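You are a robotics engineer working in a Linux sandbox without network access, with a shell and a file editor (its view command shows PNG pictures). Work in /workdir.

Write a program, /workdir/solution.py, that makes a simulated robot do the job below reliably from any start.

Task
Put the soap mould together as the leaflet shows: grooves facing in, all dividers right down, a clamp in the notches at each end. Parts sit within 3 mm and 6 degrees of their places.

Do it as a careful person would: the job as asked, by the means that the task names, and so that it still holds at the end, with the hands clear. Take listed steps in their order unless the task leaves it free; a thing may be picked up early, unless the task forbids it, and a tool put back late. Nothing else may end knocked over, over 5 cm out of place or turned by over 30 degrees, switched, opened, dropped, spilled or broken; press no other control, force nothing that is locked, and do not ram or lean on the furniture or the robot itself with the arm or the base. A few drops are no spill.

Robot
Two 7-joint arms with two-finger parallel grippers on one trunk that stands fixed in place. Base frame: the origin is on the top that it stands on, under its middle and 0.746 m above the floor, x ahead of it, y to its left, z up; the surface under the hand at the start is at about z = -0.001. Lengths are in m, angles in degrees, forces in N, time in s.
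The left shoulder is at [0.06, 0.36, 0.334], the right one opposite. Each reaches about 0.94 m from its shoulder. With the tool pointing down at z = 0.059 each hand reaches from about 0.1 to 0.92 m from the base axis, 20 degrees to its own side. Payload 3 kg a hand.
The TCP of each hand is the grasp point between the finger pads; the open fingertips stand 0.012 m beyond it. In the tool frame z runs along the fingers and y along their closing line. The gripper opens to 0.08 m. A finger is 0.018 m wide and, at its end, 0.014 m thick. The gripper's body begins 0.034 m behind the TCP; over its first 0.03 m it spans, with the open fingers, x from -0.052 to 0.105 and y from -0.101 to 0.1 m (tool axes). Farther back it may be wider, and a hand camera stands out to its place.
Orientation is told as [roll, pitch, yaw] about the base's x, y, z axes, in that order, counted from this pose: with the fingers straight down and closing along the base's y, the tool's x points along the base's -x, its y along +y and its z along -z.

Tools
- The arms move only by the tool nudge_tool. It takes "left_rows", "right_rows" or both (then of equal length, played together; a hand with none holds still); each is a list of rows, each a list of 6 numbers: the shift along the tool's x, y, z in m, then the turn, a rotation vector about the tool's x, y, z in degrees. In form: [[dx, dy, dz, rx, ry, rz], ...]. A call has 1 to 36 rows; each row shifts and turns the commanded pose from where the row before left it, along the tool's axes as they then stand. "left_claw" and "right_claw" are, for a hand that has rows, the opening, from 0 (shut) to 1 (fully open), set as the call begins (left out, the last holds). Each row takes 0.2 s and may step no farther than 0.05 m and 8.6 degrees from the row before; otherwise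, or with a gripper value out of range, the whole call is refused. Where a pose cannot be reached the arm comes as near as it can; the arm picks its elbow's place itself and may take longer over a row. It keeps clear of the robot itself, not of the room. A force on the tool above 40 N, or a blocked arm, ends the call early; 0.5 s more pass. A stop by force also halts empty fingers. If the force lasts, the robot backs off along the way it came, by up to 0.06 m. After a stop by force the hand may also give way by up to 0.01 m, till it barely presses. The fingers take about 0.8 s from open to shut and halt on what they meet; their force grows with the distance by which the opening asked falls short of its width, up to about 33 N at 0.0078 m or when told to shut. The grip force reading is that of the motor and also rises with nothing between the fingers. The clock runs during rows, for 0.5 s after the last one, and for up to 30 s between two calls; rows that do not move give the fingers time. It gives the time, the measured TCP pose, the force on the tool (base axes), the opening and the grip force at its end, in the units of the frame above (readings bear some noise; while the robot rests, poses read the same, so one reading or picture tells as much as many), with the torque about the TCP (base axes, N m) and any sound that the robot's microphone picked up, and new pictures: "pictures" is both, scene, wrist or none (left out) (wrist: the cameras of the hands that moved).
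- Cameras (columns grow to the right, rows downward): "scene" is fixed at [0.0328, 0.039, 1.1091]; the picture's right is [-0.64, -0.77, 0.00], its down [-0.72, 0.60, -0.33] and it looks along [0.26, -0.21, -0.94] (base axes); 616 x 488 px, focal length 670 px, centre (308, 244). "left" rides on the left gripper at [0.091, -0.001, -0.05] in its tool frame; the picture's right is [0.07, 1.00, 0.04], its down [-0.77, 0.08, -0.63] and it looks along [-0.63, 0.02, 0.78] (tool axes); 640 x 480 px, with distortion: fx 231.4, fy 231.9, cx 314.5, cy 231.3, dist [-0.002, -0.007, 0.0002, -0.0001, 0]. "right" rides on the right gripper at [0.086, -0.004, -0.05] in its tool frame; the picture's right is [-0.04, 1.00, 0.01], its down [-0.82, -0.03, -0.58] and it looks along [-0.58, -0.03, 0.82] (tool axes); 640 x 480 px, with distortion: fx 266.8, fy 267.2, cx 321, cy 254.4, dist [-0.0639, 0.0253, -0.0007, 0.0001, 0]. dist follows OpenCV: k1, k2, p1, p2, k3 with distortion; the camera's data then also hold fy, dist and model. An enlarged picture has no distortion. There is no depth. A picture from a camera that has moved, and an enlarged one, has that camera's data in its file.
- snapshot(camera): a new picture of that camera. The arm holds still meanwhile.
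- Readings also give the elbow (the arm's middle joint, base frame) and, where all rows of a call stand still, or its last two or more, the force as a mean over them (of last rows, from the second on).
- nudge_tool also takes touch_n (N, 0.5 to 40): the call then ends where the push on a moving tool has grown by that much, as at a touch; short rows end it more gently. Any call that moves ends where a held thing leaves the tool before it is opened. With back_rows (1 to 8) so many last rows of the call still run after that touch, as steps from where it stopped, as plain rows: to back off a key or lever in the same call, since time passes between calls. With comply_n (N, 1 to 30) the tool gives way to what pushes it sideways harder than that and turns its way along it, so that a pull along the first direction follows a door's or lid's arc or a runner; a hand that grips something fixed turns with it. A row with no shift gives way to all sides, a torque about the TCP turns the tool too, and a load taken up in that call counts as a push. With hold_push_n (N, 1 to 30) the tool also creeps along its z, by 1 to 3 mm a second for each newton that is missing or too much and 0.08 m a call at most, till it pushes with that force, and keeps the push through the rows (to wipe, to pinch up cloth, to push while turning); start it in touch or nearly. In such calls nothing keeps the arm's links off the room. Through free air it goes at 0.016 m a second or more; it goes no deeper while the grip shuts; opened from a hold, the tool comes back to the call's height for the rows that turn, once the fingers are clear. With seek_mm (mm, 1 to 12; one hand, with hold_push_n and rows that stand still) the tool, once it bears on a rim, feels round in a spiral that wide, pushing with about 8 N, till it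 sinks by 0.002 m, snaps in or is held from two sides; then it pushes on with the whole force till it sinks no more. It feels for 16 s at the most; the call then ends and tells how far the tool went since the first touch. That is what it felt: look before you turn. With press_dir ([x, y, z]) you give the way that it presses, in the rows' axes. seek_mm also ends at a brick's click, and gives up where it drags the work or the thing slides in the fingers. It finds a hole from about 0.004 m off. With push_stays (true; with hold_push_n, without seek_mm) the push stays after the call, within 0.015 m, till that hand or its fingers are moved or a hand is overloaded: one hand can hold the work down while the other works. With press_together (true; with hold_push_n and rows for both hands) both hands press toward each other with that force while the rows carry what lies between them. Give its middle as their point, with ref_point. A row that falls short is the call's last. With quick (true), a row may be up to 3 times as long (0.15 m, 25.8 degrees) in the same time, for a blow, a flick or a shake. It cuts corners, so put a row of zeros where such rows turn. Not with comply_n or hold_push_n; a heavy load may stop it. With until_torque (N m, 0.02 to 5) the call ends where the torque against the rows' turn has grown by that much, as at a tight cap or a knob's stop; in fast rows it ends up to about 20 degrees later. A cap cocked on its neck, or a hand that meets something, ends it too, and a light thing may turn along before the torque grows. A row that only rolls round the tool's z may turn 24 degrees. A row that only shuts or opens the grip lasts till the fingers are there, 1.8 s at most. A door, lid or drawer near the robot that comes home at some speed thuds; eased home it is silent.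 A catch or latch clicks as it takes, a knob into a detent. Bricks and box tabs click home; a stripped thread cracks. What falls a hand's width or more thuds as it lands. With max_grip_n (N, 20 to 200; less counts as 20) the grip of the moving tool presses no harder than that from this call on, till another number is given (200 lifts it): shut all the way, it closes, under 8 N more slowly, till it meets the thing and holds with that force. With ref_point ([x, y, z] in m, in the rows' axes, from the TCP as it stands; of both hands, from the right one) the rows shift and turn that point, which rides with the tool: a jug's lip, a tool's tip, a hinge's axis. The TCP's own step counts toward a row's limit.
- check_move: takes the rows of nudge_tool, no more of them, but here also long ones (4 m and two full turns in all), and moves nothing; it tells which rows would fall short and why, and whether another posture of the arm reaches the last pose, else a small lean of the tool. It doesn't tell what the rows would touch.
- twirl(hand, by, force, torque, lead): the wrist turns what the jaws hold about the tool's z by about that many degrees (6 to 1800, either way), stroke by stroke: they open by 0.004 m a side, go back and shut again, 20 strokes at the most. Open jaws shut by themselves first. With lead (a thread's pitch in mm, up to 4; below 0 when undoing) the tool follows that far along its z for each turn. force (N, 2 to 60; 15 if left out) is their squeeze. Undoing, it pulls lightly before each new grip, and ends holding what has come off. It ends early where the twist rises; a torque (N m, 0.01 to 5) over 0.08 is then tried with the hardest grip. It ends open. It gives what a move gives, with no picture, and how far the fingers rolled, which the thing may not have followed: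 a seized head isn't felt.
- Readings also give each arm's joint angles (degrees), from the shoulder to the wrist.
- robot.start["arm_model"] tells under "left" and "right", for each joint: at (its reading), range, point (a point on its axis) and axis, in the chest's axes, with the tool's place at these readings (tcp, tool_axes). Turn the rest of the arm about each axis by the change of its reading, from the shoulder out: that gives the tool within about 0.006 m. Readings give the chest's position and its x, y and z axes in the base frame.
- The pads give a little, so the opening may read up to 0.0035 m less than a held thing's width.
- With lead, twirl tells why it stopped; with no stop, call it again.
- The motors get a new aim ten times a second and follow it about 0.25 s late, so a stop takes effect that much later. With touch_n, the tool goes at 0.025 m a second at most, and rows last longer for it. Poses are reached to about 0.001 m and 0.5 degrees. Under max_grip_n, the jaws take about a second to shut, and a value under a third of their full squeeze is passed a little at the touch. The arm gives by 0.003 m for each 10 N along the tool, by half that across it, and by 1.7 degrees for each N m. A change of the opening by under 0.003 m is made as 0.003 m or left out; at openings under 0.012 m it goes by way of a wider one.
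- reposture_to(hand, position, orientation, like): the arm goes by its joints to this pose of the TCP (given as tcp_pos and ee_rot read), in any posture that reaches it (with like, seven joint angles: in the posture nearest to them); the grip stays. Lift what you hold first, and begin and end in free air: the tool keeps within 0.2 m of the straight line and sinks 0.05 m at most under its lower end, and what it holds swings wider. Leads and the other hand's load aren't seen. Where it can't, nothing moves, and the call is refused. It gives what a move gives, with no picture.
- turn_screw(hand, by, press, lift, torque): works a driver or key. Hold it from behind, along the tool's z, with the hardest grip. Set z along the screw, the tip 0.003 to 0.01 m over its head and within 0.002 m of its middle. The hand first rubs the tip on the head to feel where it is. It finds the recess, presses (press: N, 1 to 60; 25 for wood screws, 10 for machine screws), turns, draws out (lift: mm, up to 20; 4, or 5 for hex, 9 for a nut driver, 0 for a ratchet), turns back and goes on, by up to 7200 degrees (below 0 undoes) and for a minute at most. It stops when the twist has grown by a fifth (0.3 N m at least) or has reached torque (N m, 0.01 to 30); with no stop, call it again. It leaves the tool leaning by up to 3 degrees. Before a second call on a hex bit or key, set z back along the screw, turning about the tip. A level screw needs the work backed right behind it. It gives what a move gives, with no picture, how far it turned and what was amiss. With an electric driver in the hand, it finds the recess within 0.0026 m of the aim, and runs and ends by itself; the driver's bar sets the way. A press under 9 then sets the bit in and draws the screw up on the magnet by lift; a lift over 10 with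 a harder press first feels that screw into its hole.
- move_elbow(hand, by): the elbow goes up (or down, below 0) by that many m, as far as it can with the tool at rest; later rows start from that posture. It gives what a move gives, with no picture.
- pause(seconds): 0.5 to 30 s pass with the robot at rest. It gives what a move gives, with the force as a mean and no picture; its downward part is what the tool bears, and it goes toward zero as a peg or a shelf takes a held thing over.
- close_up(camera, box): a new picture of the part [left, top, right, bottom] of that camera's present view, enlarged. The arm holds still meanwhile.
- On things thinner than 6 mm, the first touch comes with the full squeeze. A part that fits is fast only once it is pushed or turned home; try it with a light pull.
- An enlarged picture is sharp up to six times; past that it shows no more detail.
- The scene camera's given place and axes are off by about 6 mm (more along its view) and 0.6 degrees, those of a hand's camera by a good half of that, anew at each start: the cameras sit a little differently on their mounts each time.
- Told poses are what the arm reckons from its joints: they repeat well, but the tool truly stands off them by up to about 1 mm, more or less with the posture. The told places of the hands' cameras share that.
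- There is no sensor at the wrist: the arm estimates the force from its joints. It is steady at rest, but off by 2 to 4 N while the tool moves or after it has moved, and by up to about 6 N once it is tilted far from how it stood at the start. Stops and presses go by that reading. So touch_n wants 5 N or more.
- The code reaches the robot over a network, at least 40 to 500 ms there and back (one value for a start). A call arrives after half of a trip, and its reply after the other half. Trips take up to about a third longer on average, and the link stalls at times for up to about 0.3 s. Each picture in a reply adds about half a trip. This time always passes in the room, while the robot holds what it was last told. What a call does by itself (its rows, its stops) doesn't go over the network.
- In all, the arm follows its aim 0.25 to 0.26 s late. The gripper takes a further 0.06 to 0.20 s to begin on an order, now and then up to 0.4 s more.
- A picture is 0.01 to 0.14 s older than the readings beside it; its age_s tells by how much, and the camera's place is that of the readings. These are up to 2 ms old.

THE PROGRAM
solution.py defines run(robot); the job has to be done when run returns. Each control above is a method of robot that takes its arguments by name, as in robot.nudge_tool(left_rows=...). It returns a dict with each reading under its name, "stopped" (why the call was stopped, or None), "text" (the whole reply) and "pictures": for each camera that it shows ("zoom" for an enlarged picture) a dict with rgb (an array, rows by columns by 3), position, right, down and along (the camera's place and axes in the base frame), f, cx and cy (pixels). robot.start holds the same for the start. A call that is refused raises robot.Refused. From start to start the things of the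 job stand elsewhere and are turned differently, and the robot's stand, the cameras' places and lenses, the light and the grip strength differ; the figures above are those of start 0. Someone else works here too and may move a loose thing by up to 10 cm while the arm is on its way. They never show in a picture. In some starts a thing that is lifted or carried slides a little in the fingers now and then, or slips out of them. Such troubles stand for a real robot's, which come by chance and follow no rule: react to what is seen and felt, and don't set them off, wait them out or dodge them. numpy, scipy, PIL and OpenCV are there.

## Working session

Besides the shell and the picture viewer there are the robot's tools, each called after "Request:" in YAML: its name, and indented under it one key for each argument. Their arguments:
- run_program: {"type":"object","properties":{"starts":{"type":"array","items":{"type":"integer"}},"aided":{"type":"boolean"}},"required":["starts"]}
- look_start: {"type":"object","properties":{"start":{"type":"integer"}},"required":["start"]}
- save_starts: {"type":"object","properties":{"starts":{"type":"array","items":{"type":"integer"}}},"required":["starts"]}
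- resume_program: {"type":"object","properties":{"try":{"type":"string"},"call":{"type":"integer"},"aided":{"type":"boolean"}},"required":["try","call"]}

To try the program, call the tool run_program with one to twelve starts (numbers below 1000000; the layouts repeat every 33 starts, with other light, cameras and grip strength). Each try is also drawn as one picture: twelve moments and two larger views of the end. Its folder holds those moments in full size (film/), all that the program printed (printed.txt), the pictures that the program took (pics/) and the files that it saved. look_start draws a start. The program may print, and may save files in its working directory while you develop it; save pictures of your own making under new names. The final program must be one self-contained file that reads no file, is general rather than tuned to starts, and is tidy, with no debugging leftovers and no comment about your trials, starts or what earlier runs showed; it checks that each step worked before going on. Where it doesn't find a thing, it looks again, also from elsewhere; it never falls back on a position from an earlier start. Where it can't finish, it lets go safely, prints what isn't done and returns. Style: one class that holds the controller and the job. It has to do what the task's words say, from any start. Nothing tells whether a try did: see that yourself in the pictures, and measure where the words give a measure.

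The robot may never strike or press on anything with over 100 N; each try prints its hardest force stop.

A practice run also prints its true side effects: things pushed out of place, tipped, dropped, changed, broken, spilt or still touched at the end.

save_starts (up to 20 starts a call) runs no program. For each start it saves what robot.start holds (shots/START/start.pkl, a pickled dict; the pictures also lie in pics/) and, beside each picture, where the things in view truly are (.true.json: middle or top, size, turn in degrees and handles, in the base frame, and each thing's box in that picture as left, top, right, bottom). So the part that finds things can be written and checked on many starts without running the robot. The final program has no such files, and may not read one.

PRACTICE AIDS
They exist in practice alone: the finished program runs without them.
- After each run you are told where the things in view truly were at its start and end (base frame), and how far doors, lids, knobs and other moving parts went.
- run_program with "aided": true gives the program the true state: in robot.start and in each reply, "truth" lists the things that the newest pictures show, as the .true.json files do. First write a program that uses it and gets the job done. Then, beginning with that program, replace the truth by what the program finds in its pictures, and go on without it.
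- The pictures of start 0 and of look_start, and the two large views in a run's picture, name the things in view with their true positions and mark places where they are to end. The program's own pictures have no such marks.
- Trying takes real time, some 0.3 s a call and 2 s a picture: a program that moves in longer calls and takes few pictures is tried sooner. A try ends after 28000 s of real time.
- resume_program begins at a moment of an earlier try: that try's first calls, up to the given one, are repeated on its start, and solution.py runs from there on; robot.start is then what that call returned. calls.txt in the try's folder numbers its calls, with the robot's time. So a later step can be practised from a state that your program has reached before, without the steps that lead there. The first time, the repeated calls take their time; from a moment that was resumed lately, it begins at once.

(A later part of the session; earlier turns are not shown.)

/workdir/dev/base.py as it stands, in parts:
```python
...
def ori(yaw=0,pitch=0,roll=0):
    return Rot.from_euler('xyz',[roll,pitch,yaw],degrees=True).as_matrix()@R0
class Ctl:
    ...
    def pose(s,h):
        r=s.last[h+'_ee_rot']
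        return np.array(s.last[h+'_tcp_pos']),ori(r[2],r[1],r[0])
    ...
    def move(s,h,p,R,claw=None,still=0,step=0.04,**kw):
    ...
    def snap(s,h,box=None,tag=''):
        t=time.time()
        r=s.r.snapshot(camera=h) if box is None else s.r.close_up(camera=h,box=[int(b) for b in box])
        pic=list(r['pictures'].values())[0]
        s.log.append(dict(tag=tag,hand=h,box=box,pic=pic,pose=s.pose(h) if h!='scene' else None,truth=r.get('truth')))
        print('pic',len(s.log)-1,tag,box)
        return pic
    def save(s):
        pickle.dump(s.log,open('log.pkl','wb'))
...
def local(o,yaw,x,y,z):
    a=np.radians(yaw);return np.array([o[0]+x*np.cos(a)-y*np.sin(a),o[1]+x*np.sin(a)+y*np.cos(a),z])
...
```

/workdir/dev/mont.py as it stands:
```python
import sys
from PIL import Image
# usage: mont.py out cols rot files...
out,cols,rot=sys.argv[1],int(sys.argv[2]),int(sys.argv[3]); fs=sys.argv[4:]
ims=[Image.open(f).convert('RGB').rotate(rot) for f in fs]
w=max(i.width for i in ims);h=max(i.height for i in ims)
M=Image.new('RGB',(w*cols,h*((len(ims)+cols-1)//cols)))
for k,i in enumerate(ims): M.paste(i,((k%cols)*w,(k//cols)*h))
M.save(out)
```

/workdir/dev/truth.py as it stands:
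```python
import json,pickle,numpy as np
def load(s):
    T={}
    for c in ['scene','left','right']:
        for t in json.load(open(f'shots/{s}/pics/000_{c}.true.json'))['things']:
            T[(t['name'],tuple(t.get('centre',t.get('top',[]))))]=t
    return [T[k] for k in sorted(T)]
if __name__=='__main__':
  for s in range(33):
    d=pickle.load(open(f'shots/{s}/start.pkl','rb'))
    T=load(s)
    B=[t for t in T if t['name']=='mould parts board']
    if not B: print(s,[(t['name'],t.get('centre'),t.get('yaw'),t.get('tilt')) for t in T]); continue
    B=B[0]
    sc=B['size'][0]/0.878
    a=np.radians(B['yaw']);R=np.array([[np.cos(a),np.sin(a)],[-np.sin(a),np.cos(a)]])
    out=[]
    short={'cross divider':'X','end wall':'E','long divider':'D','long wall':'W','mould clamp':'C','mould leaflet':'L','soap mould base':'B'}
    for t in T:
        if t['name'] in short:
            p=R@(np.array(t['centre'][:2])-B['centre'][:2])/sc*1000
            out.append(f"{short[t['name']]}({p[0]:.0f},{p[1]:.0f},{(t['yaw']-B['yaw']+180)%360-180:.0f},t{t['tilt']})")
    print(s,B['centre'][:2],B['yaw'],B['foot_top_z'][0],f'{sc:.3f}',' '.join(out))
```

View /workdir/dev/a.png

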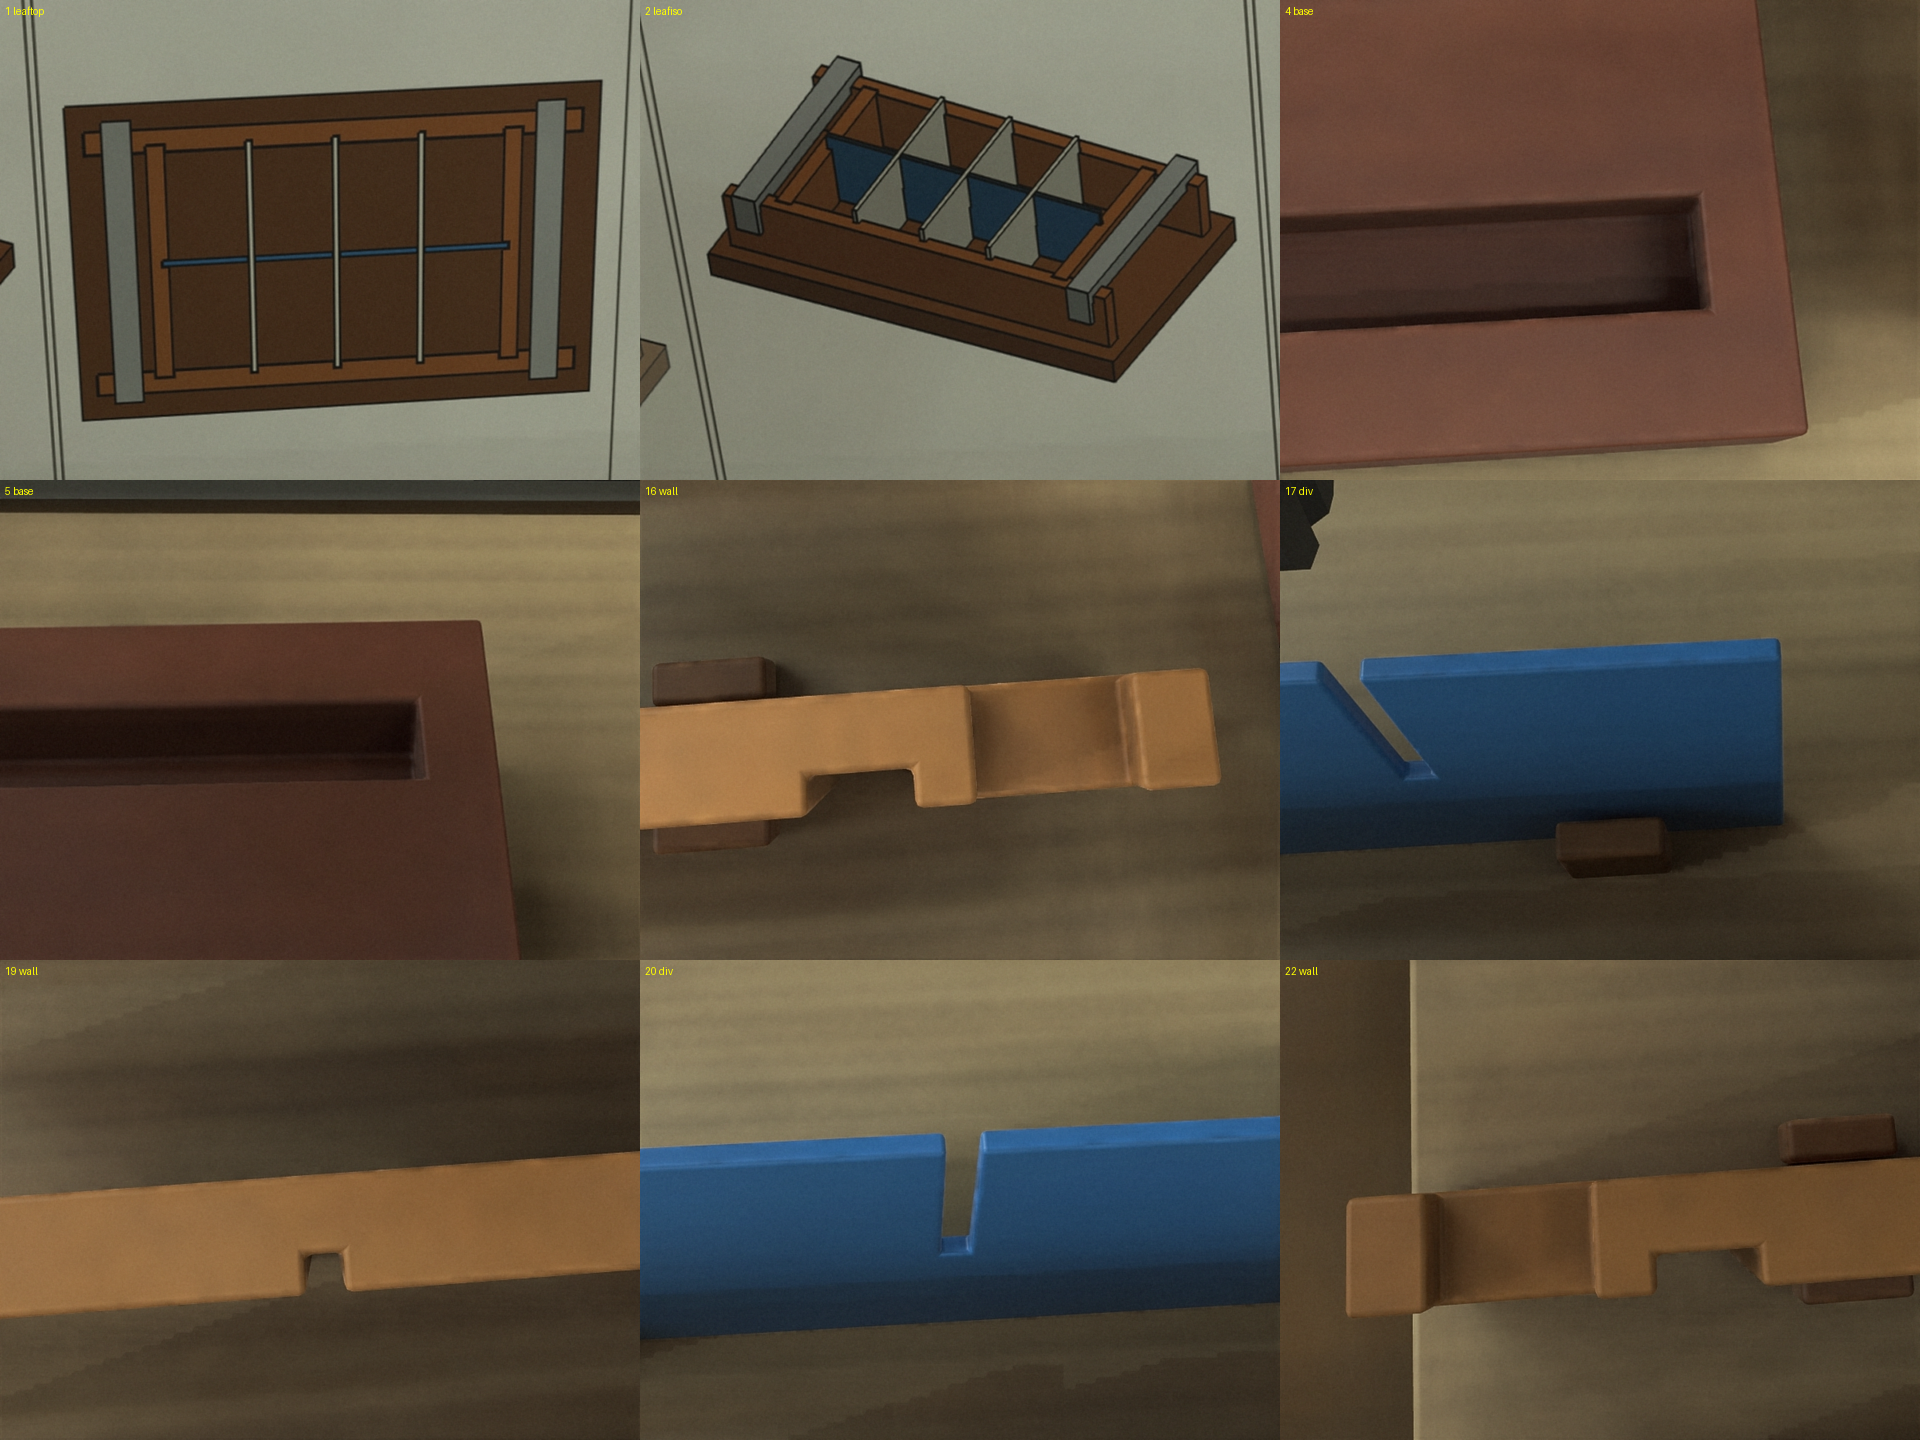

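View /workdir/dev/b.png

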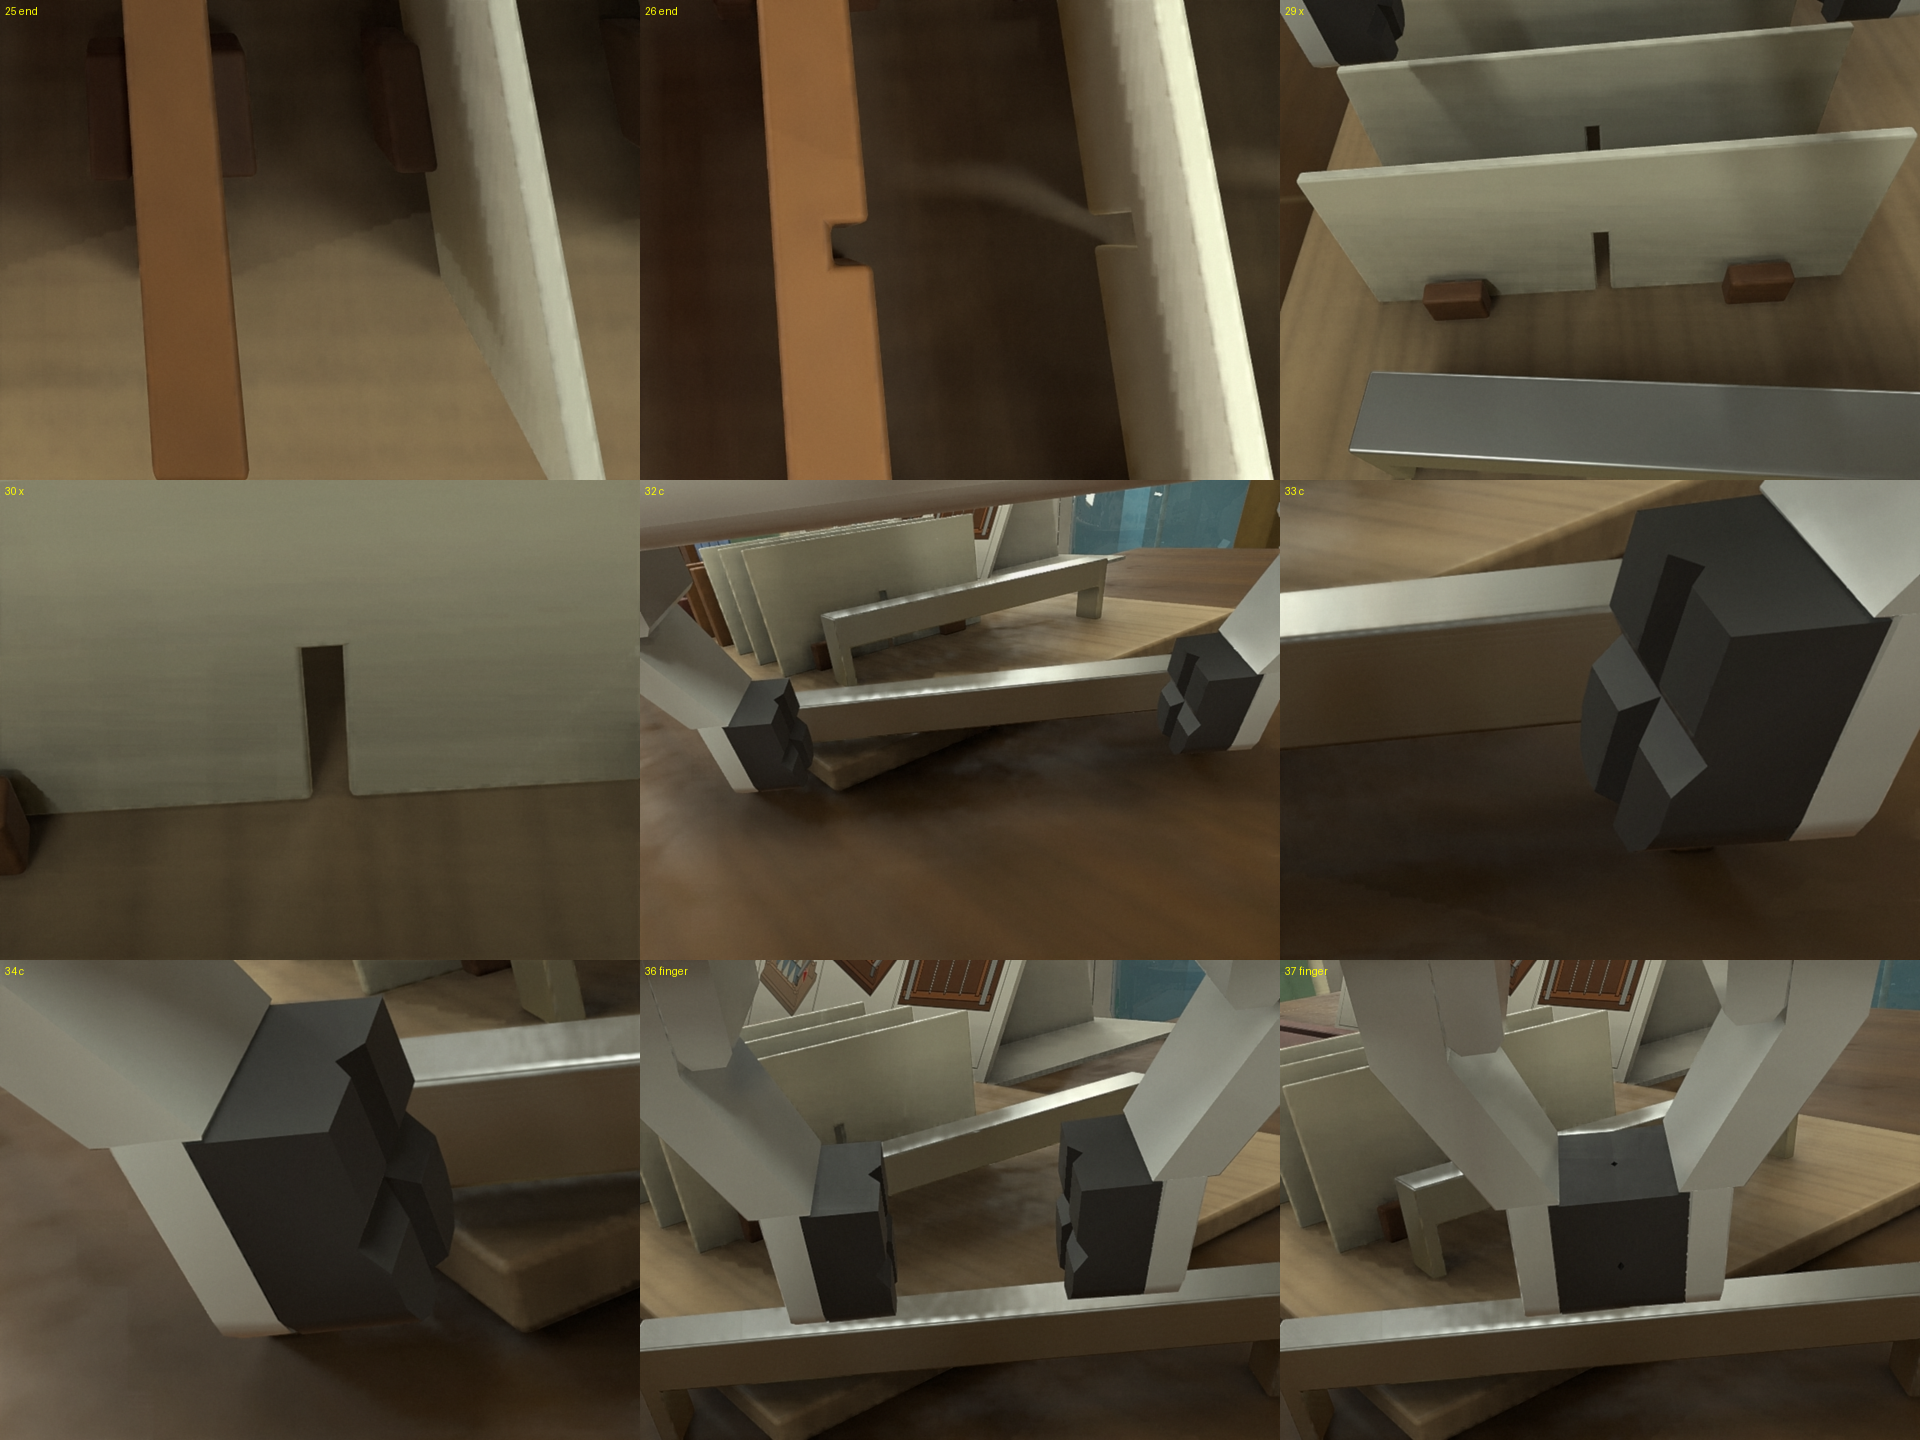

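```bash
cd /workdir && cat > dev/dims.py <<'E'
import numpy as np, cv2, pickle, sys, itertools
from types import SimpleNamespace as NS
from scipy.spatial.transform import Rotation as Rot
from scipy.ndimage import gaussian_filter1d
sys.path.insert(0,'dev')
from truth import load
np.set_printoptions(precision=3,suppress=True,linewidth=170)
D0=dict(BL=290,BW=176,BH=20,SL=271.5,SW=13.5,SY=67.5,SD=8,WL=270,WT=12,WH=50,GX=47,GW=4.5,GD=4,EX=97.5,EW=11.5,NX=118,NW=17.5,ND=5,
  EL=130,ET=10,EH=42,EGW=4.5,EGD=3.5,DL=192,DT=3,DH=52,DX=47,DW=4.5,DD=26.5,XL=130,XT=3,XH=52,XW=4.5,XD=26.5,CL=158,CW=16,CH=28,CI=148,CB=10,r=0.7)
def specs(D):
    d=NS(**D);B=999
    return {'base':((d.BL,d.BW,d.BH),[((0,s*d.SY,d.BH/2),(d.SL,d.SW,2*d.SD)) for s in(1,-1)]),
     'wall':((d.WL,d.WT,d.WH),[((x,d.WT/2,0),(d.GW,2*d.GD,B)) for x in(-d.GX,0,d.GX)]+[((x,d.WT/2,0),(d.EW,2*d.GD,B)) for x in(-d.EX,d.EX)]+[((x,0,d.WH/2),(d.NW,B,2*d.ND)) for x in(-d.NX,d.NX)]),
     'end':((d.EL,d.ET,d.EH),[((0,d.ET/2,0),(d.EGW,2*d.EGD,B))]),
     'long':((d.DL,d.DT,d.DH),[((x,0,d.DH/2),(d.DW,B,2*d.DD)) for x in(-d.DX,0,d.DX)]),
     'cross':((d.XL,d.XT,d.XH),[((0,0,-d.XH/2),(d.XW,B,2*d.XD))]),
     'clamp':((d.CL,d.CW,d.CH),[((0,0,-d.CH/2),(d.CI,B,2*(d.CH-d.CB)))])}
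def shape(size,cuts,counts=None):
    half=np.array(size)/2;cuts=np.array(cuts,float);lo=cuts[:,0]-cuts[:,1]/2;hi=cuts[:,0]+cuts[:,1]/2
    g=[np.unique(np.clip(np.r_[lo[:,a],hi[:,a],-half[a],half[a]],-half[a],half[a])) for a in range(3)]
    c=np.stack(np.meshgrid(*[(x[1:]+x[:-1])/2 for x in g],indexing='ij'),-1)[...,None,:]
    solid=np.pad(~((c>lo)&(c<hi)).all(-1).any(-1),1)
    E=[];I=np.eye(3);cn=[]
    for a in range(3):
        b,c=(a+1)%3,(a+2)%3;S=solid.transpose(a,b,c)[1:-1]
        for j,k in itertools.product(range(len(g[b])),range(len(g[c]))):
            i=0
            for q,run in itertools.groupby(tuple(x.ravel()) for x in S[:,j:j+2,k:k+2]):
                i0,i=i,i+len(list(run));q=np.reshape(q,(2,2)).astype(int)
                if q.sum()%2:
                    x0,x1=g[a][i0]+.8,g[a][i]-.8
                    n=int(np.ceil((x1-x0)/10)) if counts is None else counts[len(cn)];cn.append(n)
                    for m in range(n):
                        E.append(np.r_[I[a]*(x0+(m+.5)*(x1-x0)/n)+I[b]*g[b][j]+I[c]*g[c][k],I[a]*(x1-x0)/n/2,I[b]*(q[0].sum()-q[1].sum()),I[c]*(q[:,0].sum()-q[:,1].sum()),q.sum()==1])
    E=np.array(E)
    return NS(mid=E[:,:3]/1e3,arm=E[:,3:6]/1e3,n1=E[:,6:9],n2=E[:,9:12],convex=E[:,12]>0,lo=np.r_[[-half],lo]/1e3,hi=np.r_[[half],hi]/1e3,counts=cn)
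def T(p,R):
    M=np.eye(4);M[:3,:3]=R;M[:3,3]=p;return M
def tw(v): return T(v[:3],Rot.from_rotvec(v[3:]).as_matrix())
def ap(M,p): return p@M[:3,:3].T+M[:3,3]
inv=np.linalg.inv
def blocked(sh,M,s,P,c):
    Mi=inv(M);p=ap(Mi,P)/s;d=ap(Mi,c)/s-p+1e-12
    a=(sh.lo[:,None]-p)/d;b=(sh.hi[:,None]-p)/d
    t0=np.minimum(a,b).max(-1).clip(0);t1=np.maximum(a,b).min(-1).clip(None,1)
    return (t0[0]<t1[0])&~((t0[1:]<=t0[0]+1e-9)&(t1[1:]>=t1[0]-1e-9)).any(0)
def rim(sh,M,s,c,r):
    v=ap(inv(M),c)/s-sh.mid;a=(v*sh.n1).sum(1);b=(v*sh.n2).sum(1)
    sil=(a>0)!=(b>0);vis=np.where(sh.convex,(a>0)|(b>0),(a>0)&(b>0))
    m=np.where(sil[:,None],(abs(b)[:,None]*sh.n1+abs(a)[:,None]*sh.n2)/np.hypot(a,b)[:,None],(sh.n1+sh.n2)*.7071)
    return sh.mid+np.where(sh.convex,r,-r)[:,None]*1e-3*(m-sh.n1-sh.n2),vis,sil
def proj(pic,C,P):
    x=ap(inv(C),P);return x[:,:2]/np.maximum(x[:,2:],1e-3)*pic['f']+[pic['cx']-.5,pic['cy']-.5],x[:,2]
def main(run,start,skip=()):
    L=[l for l in pickle.load(open(run+'/log.pkl','rb')) if l['box'] is not None and l['hand']!='scene' and l['tag'] not in ('leaftop','leafiso','leaf')]
    K={'soap mould base':'base','long wall':'wall','end wall':'end','long divider':'long','cross divider':'cross','mould clamp':'clamp'}
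    parts=[NS(kind=K[t['name']],T=T(t['centre'],Rot.from_euler('xz',[LEAN.get(K[t['name']],0),t['yaw']+90*(t['name']=='mould clamp')],degrees=True).as_matrix())) for t in load(start) if t['name'] in K]
    s=[t for t in load(start) if t['name']=='mould parts board'][0]['size'][0]/.9
    stops=[]
    for l in L:
        p=l['pic'];l['C']=T(p['position'],Rot.from_matrix(np.array([p['right'],p['down'],p['along']]).T).as_matrix())
        if not stops or np.linalg.norm(stops[-1]-p['position'])>.002: stops.append(p['position'])
        l['stop']=len(stops)-1;l['im']=p['rgb'].astype(np.float32)
    names=list(D0);nd=len(names);n0=nd+1+12;n1=n0+6*len(stops)
    x=np.zeros(n1+6*len(parts))
    prior=np.r_[[0.001 if n=='BL' else 0.3 if n=='r' else 2 for n in names],.01,([.003]*3+[.006]*3)*2,([.0004]*3+[.001]*3)*len(stops),([.001]*3+[.02]*3)*len(parts)]
    cnt={k:shape(*v).counts for k,v in specs(D0).items()}
    cache={}
    def state(x):
        D={n:D0[n]+x[i] for i,n in enumerate(names)}
        SHP={}
        for k,v in specs(D).items():
            if repr(v) not in cache: cache[repr(v)]=shape(*v,cnt[k])
            SHP[k]=cache[repr(v)]
        X={'left':tw(x[nd+1:nd+7]),'right':tw(x[nd+7:nd+13])}
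        return D,SHP,s+x[nd],[l['C']@X[l['hand']]@tw(x[n0+6*l['stop']:][:6]) for l in L],[p.T@tw(x[n1+6*i:][:6]) for i,p in enumerate(parts)]
    for it,reach in enumerate([5,4,3,2,1.5,1.5,1,1,.7,.5,.5]):
        D,SHP,sc,Cs,Ts=state(x);M=[]
        for li,l in enumerate(L):
            im=l['pic']['rgb'].copy()
            for pi,p in enumerate(parts):
                sh=SHP[p.kind];c=Cs[li][:3,3]
                q,vis,sil=rim(sh,Ts[pi],sc,c,D['r'])
                a,z=proj(l['pic'],Cs[li],ap(Ts[pi],sc*(q-sh.arm)));b,_=proj(l['pic'],Cs[li],ap(Ts[pi],sc*(q+sh.arm)))
                vis&=((a>3)&(a<[636,476])&(b>3)&(b<[636,476])).all(1)&(np.linalg.norm(a-b,axis=1)>5)&(z<.25)
                idx=np.where(vis)[0]
                if not len(idx): continue
                for e in(-1,0,1):
                    P=ap(Ts[pi],sc*(sh.mid+e*sh.arm+1e-4*(sh.n1+sh.n2))[idx]);ok=np.ones(len(idx),bool)
                    for pj,o in enumerate(parts): ok&=~blocked(SHP[o.kind],Ts[pj],sc,P,c)
                    idx=idx[ok]
                if not len(idx): continue
                a,b,z=a[idx],b[idx],z[idx];d=b-a;n=np.c_[-d[:,1],d[:,0]]/np.linalg.norm(d,axis=1)[:,None]
                ppm=l['pic']['f']/z/1e3;R=int(min(70,reach*2*ppm.max()))+4;o=np.arange(-R,R+1)
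                G=(a[:,None,None]+d[:,None,None]*np.linspace(0,1,12)[:,None,None]+n[:,None,None]*o[:,None]).astype(np.float32)
                pr=cv2.remap(l['im'],G.reshape(-1,len(o),2),None,cv2.INTER_LINEAR,borderMode=cv2.BORDER_REPLICATE).reshape(len(idx),12,len(o),3).mean(1)
                g=np.linalg.norm(gaussian_filter1d(pr,1.2,axis=1,order=1),axis=2);st=g/(pr.mean(2)+20)
                pk=np.zeros_like(g,bool);pk[:,1:-1]=(g[:,1:-1]>g[:,2:])&(g[:,1:-1]>=g[:,:-2])
                sco=pk*(st>.025)*st/(st+.1)*np.exp(-.5*(o/(reach*ppm[:,None]))**2)
                k=sco.argmax(1).clip(1,len(o)-2);r_=np.arange(len(k));good=sco.max(1)>.03
                off=o[k]+.5*(g[r_,k-1]-g[r_,k+1])/(g[r_,k-1]-2*g[r_,k]+g[r_,k+1]-1e-9)
                sig=np.hypot(.3,np.where(sil[idx]&((sh.n1+sh.n2)[idx,2]>=0),.08,.3)*ppm)
                sig=np.hypot(sig,max(reach-.7,0)*.4*ppm)
                M.append((li,pi,idx[good],n[good],((a*n).sum(1)+off)[good],sig[good]))
                for i in range(len(idx)):
                    cv2.line(im,np.int32(a[i]*16),np.int32(b[i]*16),(0,255,0) if good[i] else (255,0,0),1,cv2.LINE_AA,4)
            cv2.imwrite(f'dev/ov/{li:02d}.png',im[...,::-1])
        def res(x):
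            D,SHP,sc,Cs,Ts=state(x);out=[]
            for li,pi,idx,n,obs,sig in M:
                q=rim(SHP[parts[pi].kind],Ts[pi],sc,Cs[li][:3,3],D['r'])[0][idx]
                out.append(((proj(L[li]['pic'],Cs[li],ap(Ts[pi],sc*q))[0]*n).sum(1)-obs)/sig)
            return np.concatenate(out)
        r=res(x);pr_=prior.copy()
        if it<3: pr_[:nd]=1e-3
        J=np.array([(res(x+np.eye(len(x))[i]*pr_[i]*1e-3)-r)*1e3 for i in range(len(x))]).T
        dx=np.zeros(len(x))
        for _ in range(8):
            w=1/(1+((r+J@dx)/1.5)**2);H=J.T@(J*w[:,None])+np.eye(len(x));dx=-np.linalg.solve(H,J.T@(w*r)+x/pr_)
        x=x+dx*pr_;print(it,len(r),np.median(abs(r)),flush=True)
    sd=np.sqrt(np.diag(inv(H)))*prior
    print(' '.join(f'{n}={D0[n]+x[i]:.2f}±{sd[i]:.2f}' for i,n in enumerate(names)))
    print('scale',s,s+x[nd],sd[nd]);print(x[nd+1:n0].reshape(2,6)*1e3,sd[nd+1:n0].reshape(2,6)*1e3,sep='\n');print(x[n0:n1].reshape(-1,6)*1e3)
    for p,v in zip(parts,x[n1:].reshape(-1,6)): print(p.kind,v[:3]*1e3,np.degrees(v[3:]))
LEAN={'cross':4,'long':-4}
if __name__=='__main__': main(sys.argv[1],int(sys.argv[2]))
E
mkdir -p dev/ov; time python3 dev/dims.py runs/007_start2 2; python3 dev/mont.py dev/a.png 3 180 dev/ov/{00,01,08,09,10,11,15,17,19}.png
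```

```text
0 1191 0.9468620228305321
1 1190 0.48135318626250256
2 1156 0.5385432238223453
3 1140 0.680759075684332
4 1128 0.3545999725544424
5 1115 0.2591699237808416
6 1110 0.390468244489413
7 1100 0.28047720736809767
8 1084 0.3195250064648516
9 1050 0.29132734714659353
10 1055 0.293705352215133
BL=290.00±0.00 BW=175.96±0.56 BH=19.50±1.26 SL=271.90±0.17 SW=12.78±0.08 SY=67.55±0.21 SD=7.34±0.12 WL=270.09±0.73 WT=11.96±0.09 WH=49.88±1.26 GX=47.00±2.00 GW=4.23±0.09 GD=3.99±0.06 EX=97.74±0.31 EW=11.74±0.13 NX=118.16±0.31 NW=17.21±0.17 ND=5.75±0.50 EL=128.46±0.83 ET=9.82±0.08 EH=41.27±0.71 EGW=4.16±0.15 EGD=3.85±0.10 DL=192.45±0.61 DT=0.26±0.09 DH=54.95±0.70 DX=48.05±0.55 DW=3.78±0.08 DD=31.07±0.37 XL=129.74±0.44 XT=0.25±0.08 XH=54.14±0.17 XW=3.73±0.05 XD=25.84±0.33 CL=155.30±0.49 CW=16.43±0.12 CH=27.68±0.17 CI=146.99±0.46 CB=11.35±0.07 r=0.40±0.09
scale 0.97 0.96746468780645 0.001428399727005385
[[ -0.162   2.286   4.062  -0.058   5.733  -0.65 ]
 [ -0.773  -1.807   3.387 -11.453  13.724   1.933]]
[[0.571 0.624 0.637 3.211 1.602 1.103]
 [0.601 0.517 0.615 2.167 2.925 2.15 ]]
[[ 0.112 -0.22  -0.281  0.373 -0.03  -0.188]
 [-0.087  0.024  0.087  0.082 -0.002  0.338]
 [ 0.01  -0.008 -0.143 -0.455  0.734 -0.365]
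 [ 0.052  0.201  0.341 -0.035 -0.189  0.158]
 [-0.055  0.006  0.303 -0.086 -0.059  0.477]
 [ 0.077  0.037  0.06   0.037  0.386 -0.218]
 [-0.113  0.001 -0.294  0.083 -0.681 -0.219]
 [-0.095  0.011  0.425 -0.039  0.284  0.054]
 [ 0.127  0.316  0.107 -0.661 -0.948 -0.199]
 [-0.161 -0.456 -0.836  0.294  0.586  0.091]
 [ 0.114  0.097  0.364  0.087  0.46   0.107]]
cross [0.586 0.378 2.469] [-5.456  0.077 -0.059]
cross [0.884 0.416 1.096] [-3.057  0.113 -0.386]
cross [0.032 0.36  0.37 ] [-7.31   0.711  0.356]
end [ 0.231 -0.161  0.294] [-0.106 -0.037  0.242]
end [ 0.078  1.183 -0.68 ] [-0.521 -0.022  0.14 ]
long [-0.183  0.106  0.511] [-0.889  0.131  0.416]
wall [0. 0. 0.] [0. 0. 0.]
wall [-0.065  0.388 -0.729] [-0.211  0.069  0.382]
clamp [ 0.587 -2.318 -0.837] [-0.931 -0.801  0.641]
clamp [ 0.568  0.368 -0.947] [ 8.408 -0.131  0.135]
base [-0.099 -0.219  0.333] [ 0.125 -0.072 -0.385]
real	0m15.784s
user	0m16.697s
sys	0m0.303s
```

View /workdir/dev/a.png

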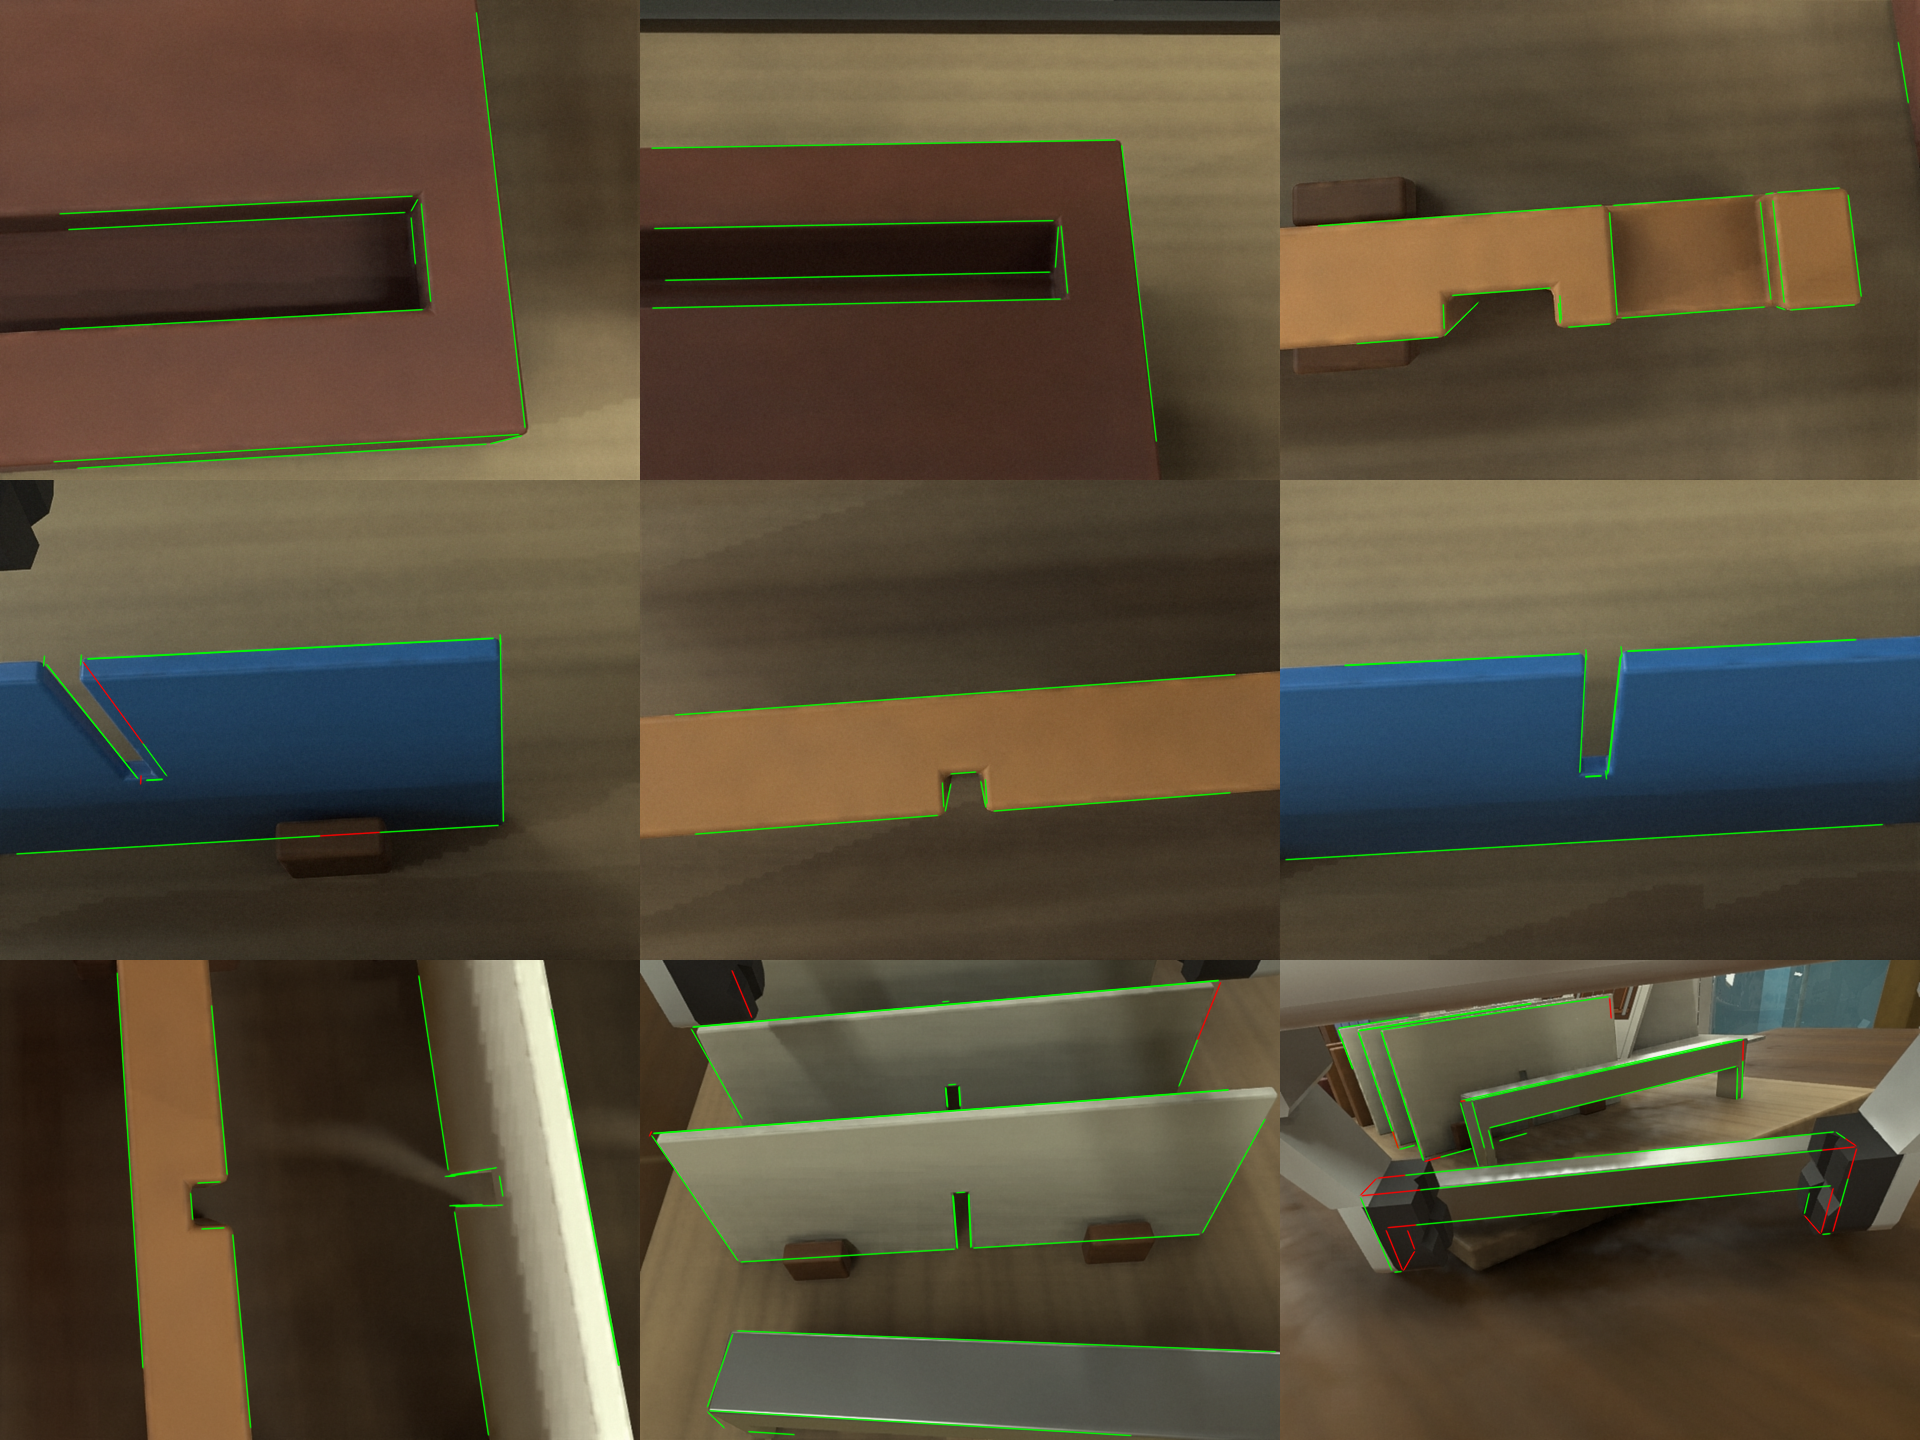

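```bash
cd /workdir && cat dev/kin.py dev/base.py > solution.py; cat >> solution.py <<'E'
def run(robot):
    c=Ctl(robot)
    def servo(h,p,R,n=1,gain=1,**kw):
        for i in range(n):
            c.cmd[h]=c.pose(h); c.move(h,p,R,**kw)
    h='left'
    c.move(h,[0.45,-0.0,0.38],ori(0))
    c.move(h,[0.33,-0.1,0.12],ori(-75))
    pic=c.snap(h,[0,0,640,480],'full'); print({k:v for k,v in pic.items() if k!='rgb'})
    pic=c.snap(h,[0,200,640,300],'strip'); print({k:(v if k!='rgb' else v.shape) for k,v in pic.items()})
    pic=c.snap(h,[280,0,360,480],'strip'); print({k:(v if k!='rgb' else v.shape) for k,v in pic.items()})
    c.snap(h,None,'full')
    print('servo')
    servo(h,[0.33,-0.14,0.09],ori(-75),6,still=1)
    print('descend')
    for z in (0.088,0.086,0.084,0.082,0.08,0.07,0.06,0.05): c.move(h,[0.33,-0.14,z],ori(-75),step=0.002,still=1)
    print('lateral')
    for x in (0.3302,0.3304,0.3306,0.3308,0.3306,0.3304,0.3302,0.33,0.3298,0.3296): c.move(h,[x,-0.14,0.05],ori(-75),still=1)
    print('yaw')
    for y in (0.1,0.2,0.3,0.4,0.5,0.4,0.3,0.2,0.1,0,-0.1,-0.2,-0.3): c.move(h,[0.33,-0.14,0.05],ori(-75+y),still=1)
    print('touch')
    c.move(h,[0.33,-0.14,0.025],ori(-75),step=0.001,touch_n=5,claw=0); print(c.last['text'])
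    c.last=robot.pause(seconds=1); print(c.last['left_ft_force'],c.last['left_tcp_pos'])
    for i in range(5): c.move(h,c.cmd[h][0]+[0,0,0.001],ori(-75),still=3)
    c.move(h,[0.33,-0.14,0.15],ori(-75),claw=0.4)
    c.move(h,[0.36,0.3,0.25],ori(0))
    h='right'
    C=[0.375,-0.602]
    for off in (0,0.05):
        p=local(C,66,0,-off,0.10);R=ori(-24)
        c.move(h,p,R,claw=0.4)
        servo(h,p-[0,0,0.074],R,2,step=0.01,still=3)
        c.move(h,p-[0,0,0.074],R,claw=0,still=5);print(c.last['right_grasp_force'])
        c.move(h,p,R,step=0.01,still=5);print(c.last['right_torque'])
        c.snap(h,None,'clamp')
        c.snap('scene',[440,100,600,230],'clamp')
        c.move(h,p-[0,0,0.073],R,step=0.01)
        c.move(h,p-[0,0,0.073],R,claw=0.4,still=4)
        c.move(h,p,R,step=0.01,still=5)
    c.save()
E
```

```text
(no output)
```

Request:
run_program:
  starts: [2]
  aided: true

```text
start 2: the program ran to its end; ended at 111 s after 72 calls; force stops 0; side effects: none; picture: runs/008_start2/film.png
truly, at the start (base frame, m): soap mould base middle [0.329, -0.147, 0.017], turned -75.0 degrees; long wall middle [0.276, 0.145, 0.032], turned 103.0 degrees; end wall middle [0.358, -0.328, 0.028], turned 13.0 degrees; mould clamp middle [0.428, -0.508, 0.021], turned 98.0 degrees; long wall middle [0.228, 0.134, 0.032], turned -77.0 degrees; end wall middle [0.367, -0.366, 0.028], turned -167.0 degrees; mould clamp middle [0.375, -0.602, 0.01], turned 66.0 degrees; long divider middle [0.331, 0.148, 0.032], turned -77.0 degrees; cross divider middle [0.375, -0.401, 0.032], turned 13.0 degrees; cross divider middle [0.383, -0.435, 0.032], turned 13.0 degrees; cross divider middle [0.392, -0.469, 0.032], turned 13.0 degrees; mould leaflet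 middle [0.572, -0.093, 0.129], turned -77.0 degrees; carboy pump middle [0.968, -0.051, 0.259], slid to -0.0 (shut 0.0, open 0.03); mould parts board middle [0.345, -0.147, 0.008], turned -77.0 degrees
truly, at the end (base frame, m): soap mould base middle [0.329, -0.147, 0.017], turned -75.0 degrees; long wall middle [0.276, 0.145, 0.032], turned 103.0 degrees; end wall middle [0.358, -0.328, 0.028], turned 13.0 degrees; mould clamp middle [0.428, -0.508, 0.021], turned 98.0 degrees; long wall middle [0.228, 0.134, 0.032], turned -77.0 degrees; end wall middle [0.367, -0.366, 0.028], turned -167.0 degrees; mould clamp middle [0.375, -0.602, 0.01], turned 64.0 degrees; long divider middle [0.331, 0.148, 0.032], turned -77.0 degrees; cross divider middle [0.375, -0.401, 0.032], turned 13.0 degrees; cross divider middle [0.383, -0.435, 0.032], turned 13.0 degrees; cross divider middle [0.392, -0.469, 0.032], turned 13.0 degrees
truly, parts that move: carboy pump slides from 0 (shut) to 30 (open) mm: -0 at the start, -0 to -0 on the way, -0 at the end
0.9, 0.1] w 0.0324 None [-4.3, 22.9, -23.2, 150.5, 47.4, 11.8, -48.7] t 74.8
move right [ 0.375 -0.602  0.026] err [ 0.8 -0.3  0.4] [-0.3  -0.19  0.1 ] F [-0.3, 0.0, -0.9] w 0.0324 None [-4.0, 22.7, -23.5, 150.6, 47.1, 11.9, -48.4] t 76.4
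move right [ 0.375 -0.602  0.026] err [-0.3  0.   0.5] [-0.3  -0.19  0.1 ] F [0.7, 1.0, -0.5] w 0.0151 None [-4.2, 22.6, -23.3, 150.7, 47.3, 11.7, -48.6] t 78.7
24.8
move right [ 0.375 -0.602  0.1  ] err [0.  0.  0.4] [-0.3  -0.19  0.1 ] F [-1.0, 1.3, -1.9] w 0.0151 None [15.7, 6.8, -49.9, 156.5, 15.3, 19.5, -24.4] t 82.1
[-0.12, 0.03, 0.05]
pic 4 clamp None
pic 5 clamp [440, 100, 600, 230]
move right [ 0.375 -0.602  0.027] err [0.6 0.2 1.9] [-0.3  -0.19  0.1 ] F [-1.9, 1.0, 3.9] w 0.0148 None [-4.0, 22.1, -23.6, 151.0, 46.0, 11.9, -47.5] t 85.1
move right [ 0.375 -0.602  0.027] err [0.5 0.3 1.9] [-0.3  -0.19  0.1 ] F [-1.6, 0.6, 0.8] w 0.0319 None [-4.1, 22.1, -23.6, 151.0, 46.0, 11.9, -47.5] t 87.5
move right [ 0.375 -0.602  0.1  ] err [0.2 0.3 0.7] [-0.3  -0.19  0.1 ] F [-0.9, 0.3, -0.2] w 0.0319 None [15.0, 6.6, -49.2, 156.6, 14.8, 19.4, -24.0] t 90.9
move right [ 0.4207 -0.6223  0.1   ] err [0.  0.3 0.1] [-0.09  0.04  0.  ] F [-3.6, 0.2, 0.8] w 0.0319 None [10.5, 14.1, -42.6, 146.9, 23.4, 24.4, -28.7] t 92.0
move right [ 0.4207 -0.6223  0.026 ] err [ 0.1 -0.1  0.3] [-0.13 -0.05 -0.  ] F [-0.9, -1.1, 2.2] w 0.0319 None [-1.7, 27.2, -26.6, 142.5, 43.2, 17.2, -43.6] t 95.0
move right [ 0.4207 -0.6223  0.026 ] err [ 0.1 -0.1  0.3] [-0.13 -0.05 -0.  ] F [-1.0, -1.2, 1.9] w 0.0319 None [-1.7, 27.2, -26.6, 142.5, 43.2, 17.2, -43.6] t 96.6
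move right [ 0.4207 -0.6223  0.026 ] err [ 0.1 -0.2  0.2] [ 0.37 -0.16  0.1 ] F [0.2, -1.4, 1.5] w 0.0151 None [-2.2, 27.1, -26.3, 142.3, 43.4, 17.7, -44.0] t 98.9
24.8
move right [ 0.4207 -0.6223  0.1   ] err [ 0.7 -0.3  0. ] [ 0.32 -0.25  0.  ] F [-1.1, 0.4, 0.5] w 0.0151 None [10.1, 14.2, -42.3, 146.7, 24.5, 24.6, -29.8] t 102.2
[-0.18, -0.1, -0.04]
pic 6 clamp None
pic 7 clamp [440, 100, 600, 230]
move right [ 0.4207 -0.6223  0.027 ] err [ 0.1 -0.5  0.8] [ 0.32 -0.25  0.  ] F [-1.0, 0.0, -0.5] w 0.0151 None [-2.9, 26.6, -25.8, 142.5, 42.3, 17.4, -43.3] t 105.4
move right [ 0.4207 -0.6223  0.027 ] err [ 0.  -0.5  0.9] [ 0.32 -0.25  0.  ] F [-1.0, 0.1, 0.3] w 0.0321 None [-2.9, 26.6, -25.8, 142.6, 42.3, 17.4, -43.3] t 107.5
move right [ 0.4207 -0.6223  0.1   ] err [ 0.  -0.2 -0.2] [ 0.32 -0.25  0.  ] F [-0.4, 0.6, -0.2] w 0.0321 None [11.3, 14.5, -43.4, 146.7, 25.4, 24.7, -30.5] t 110.9
```

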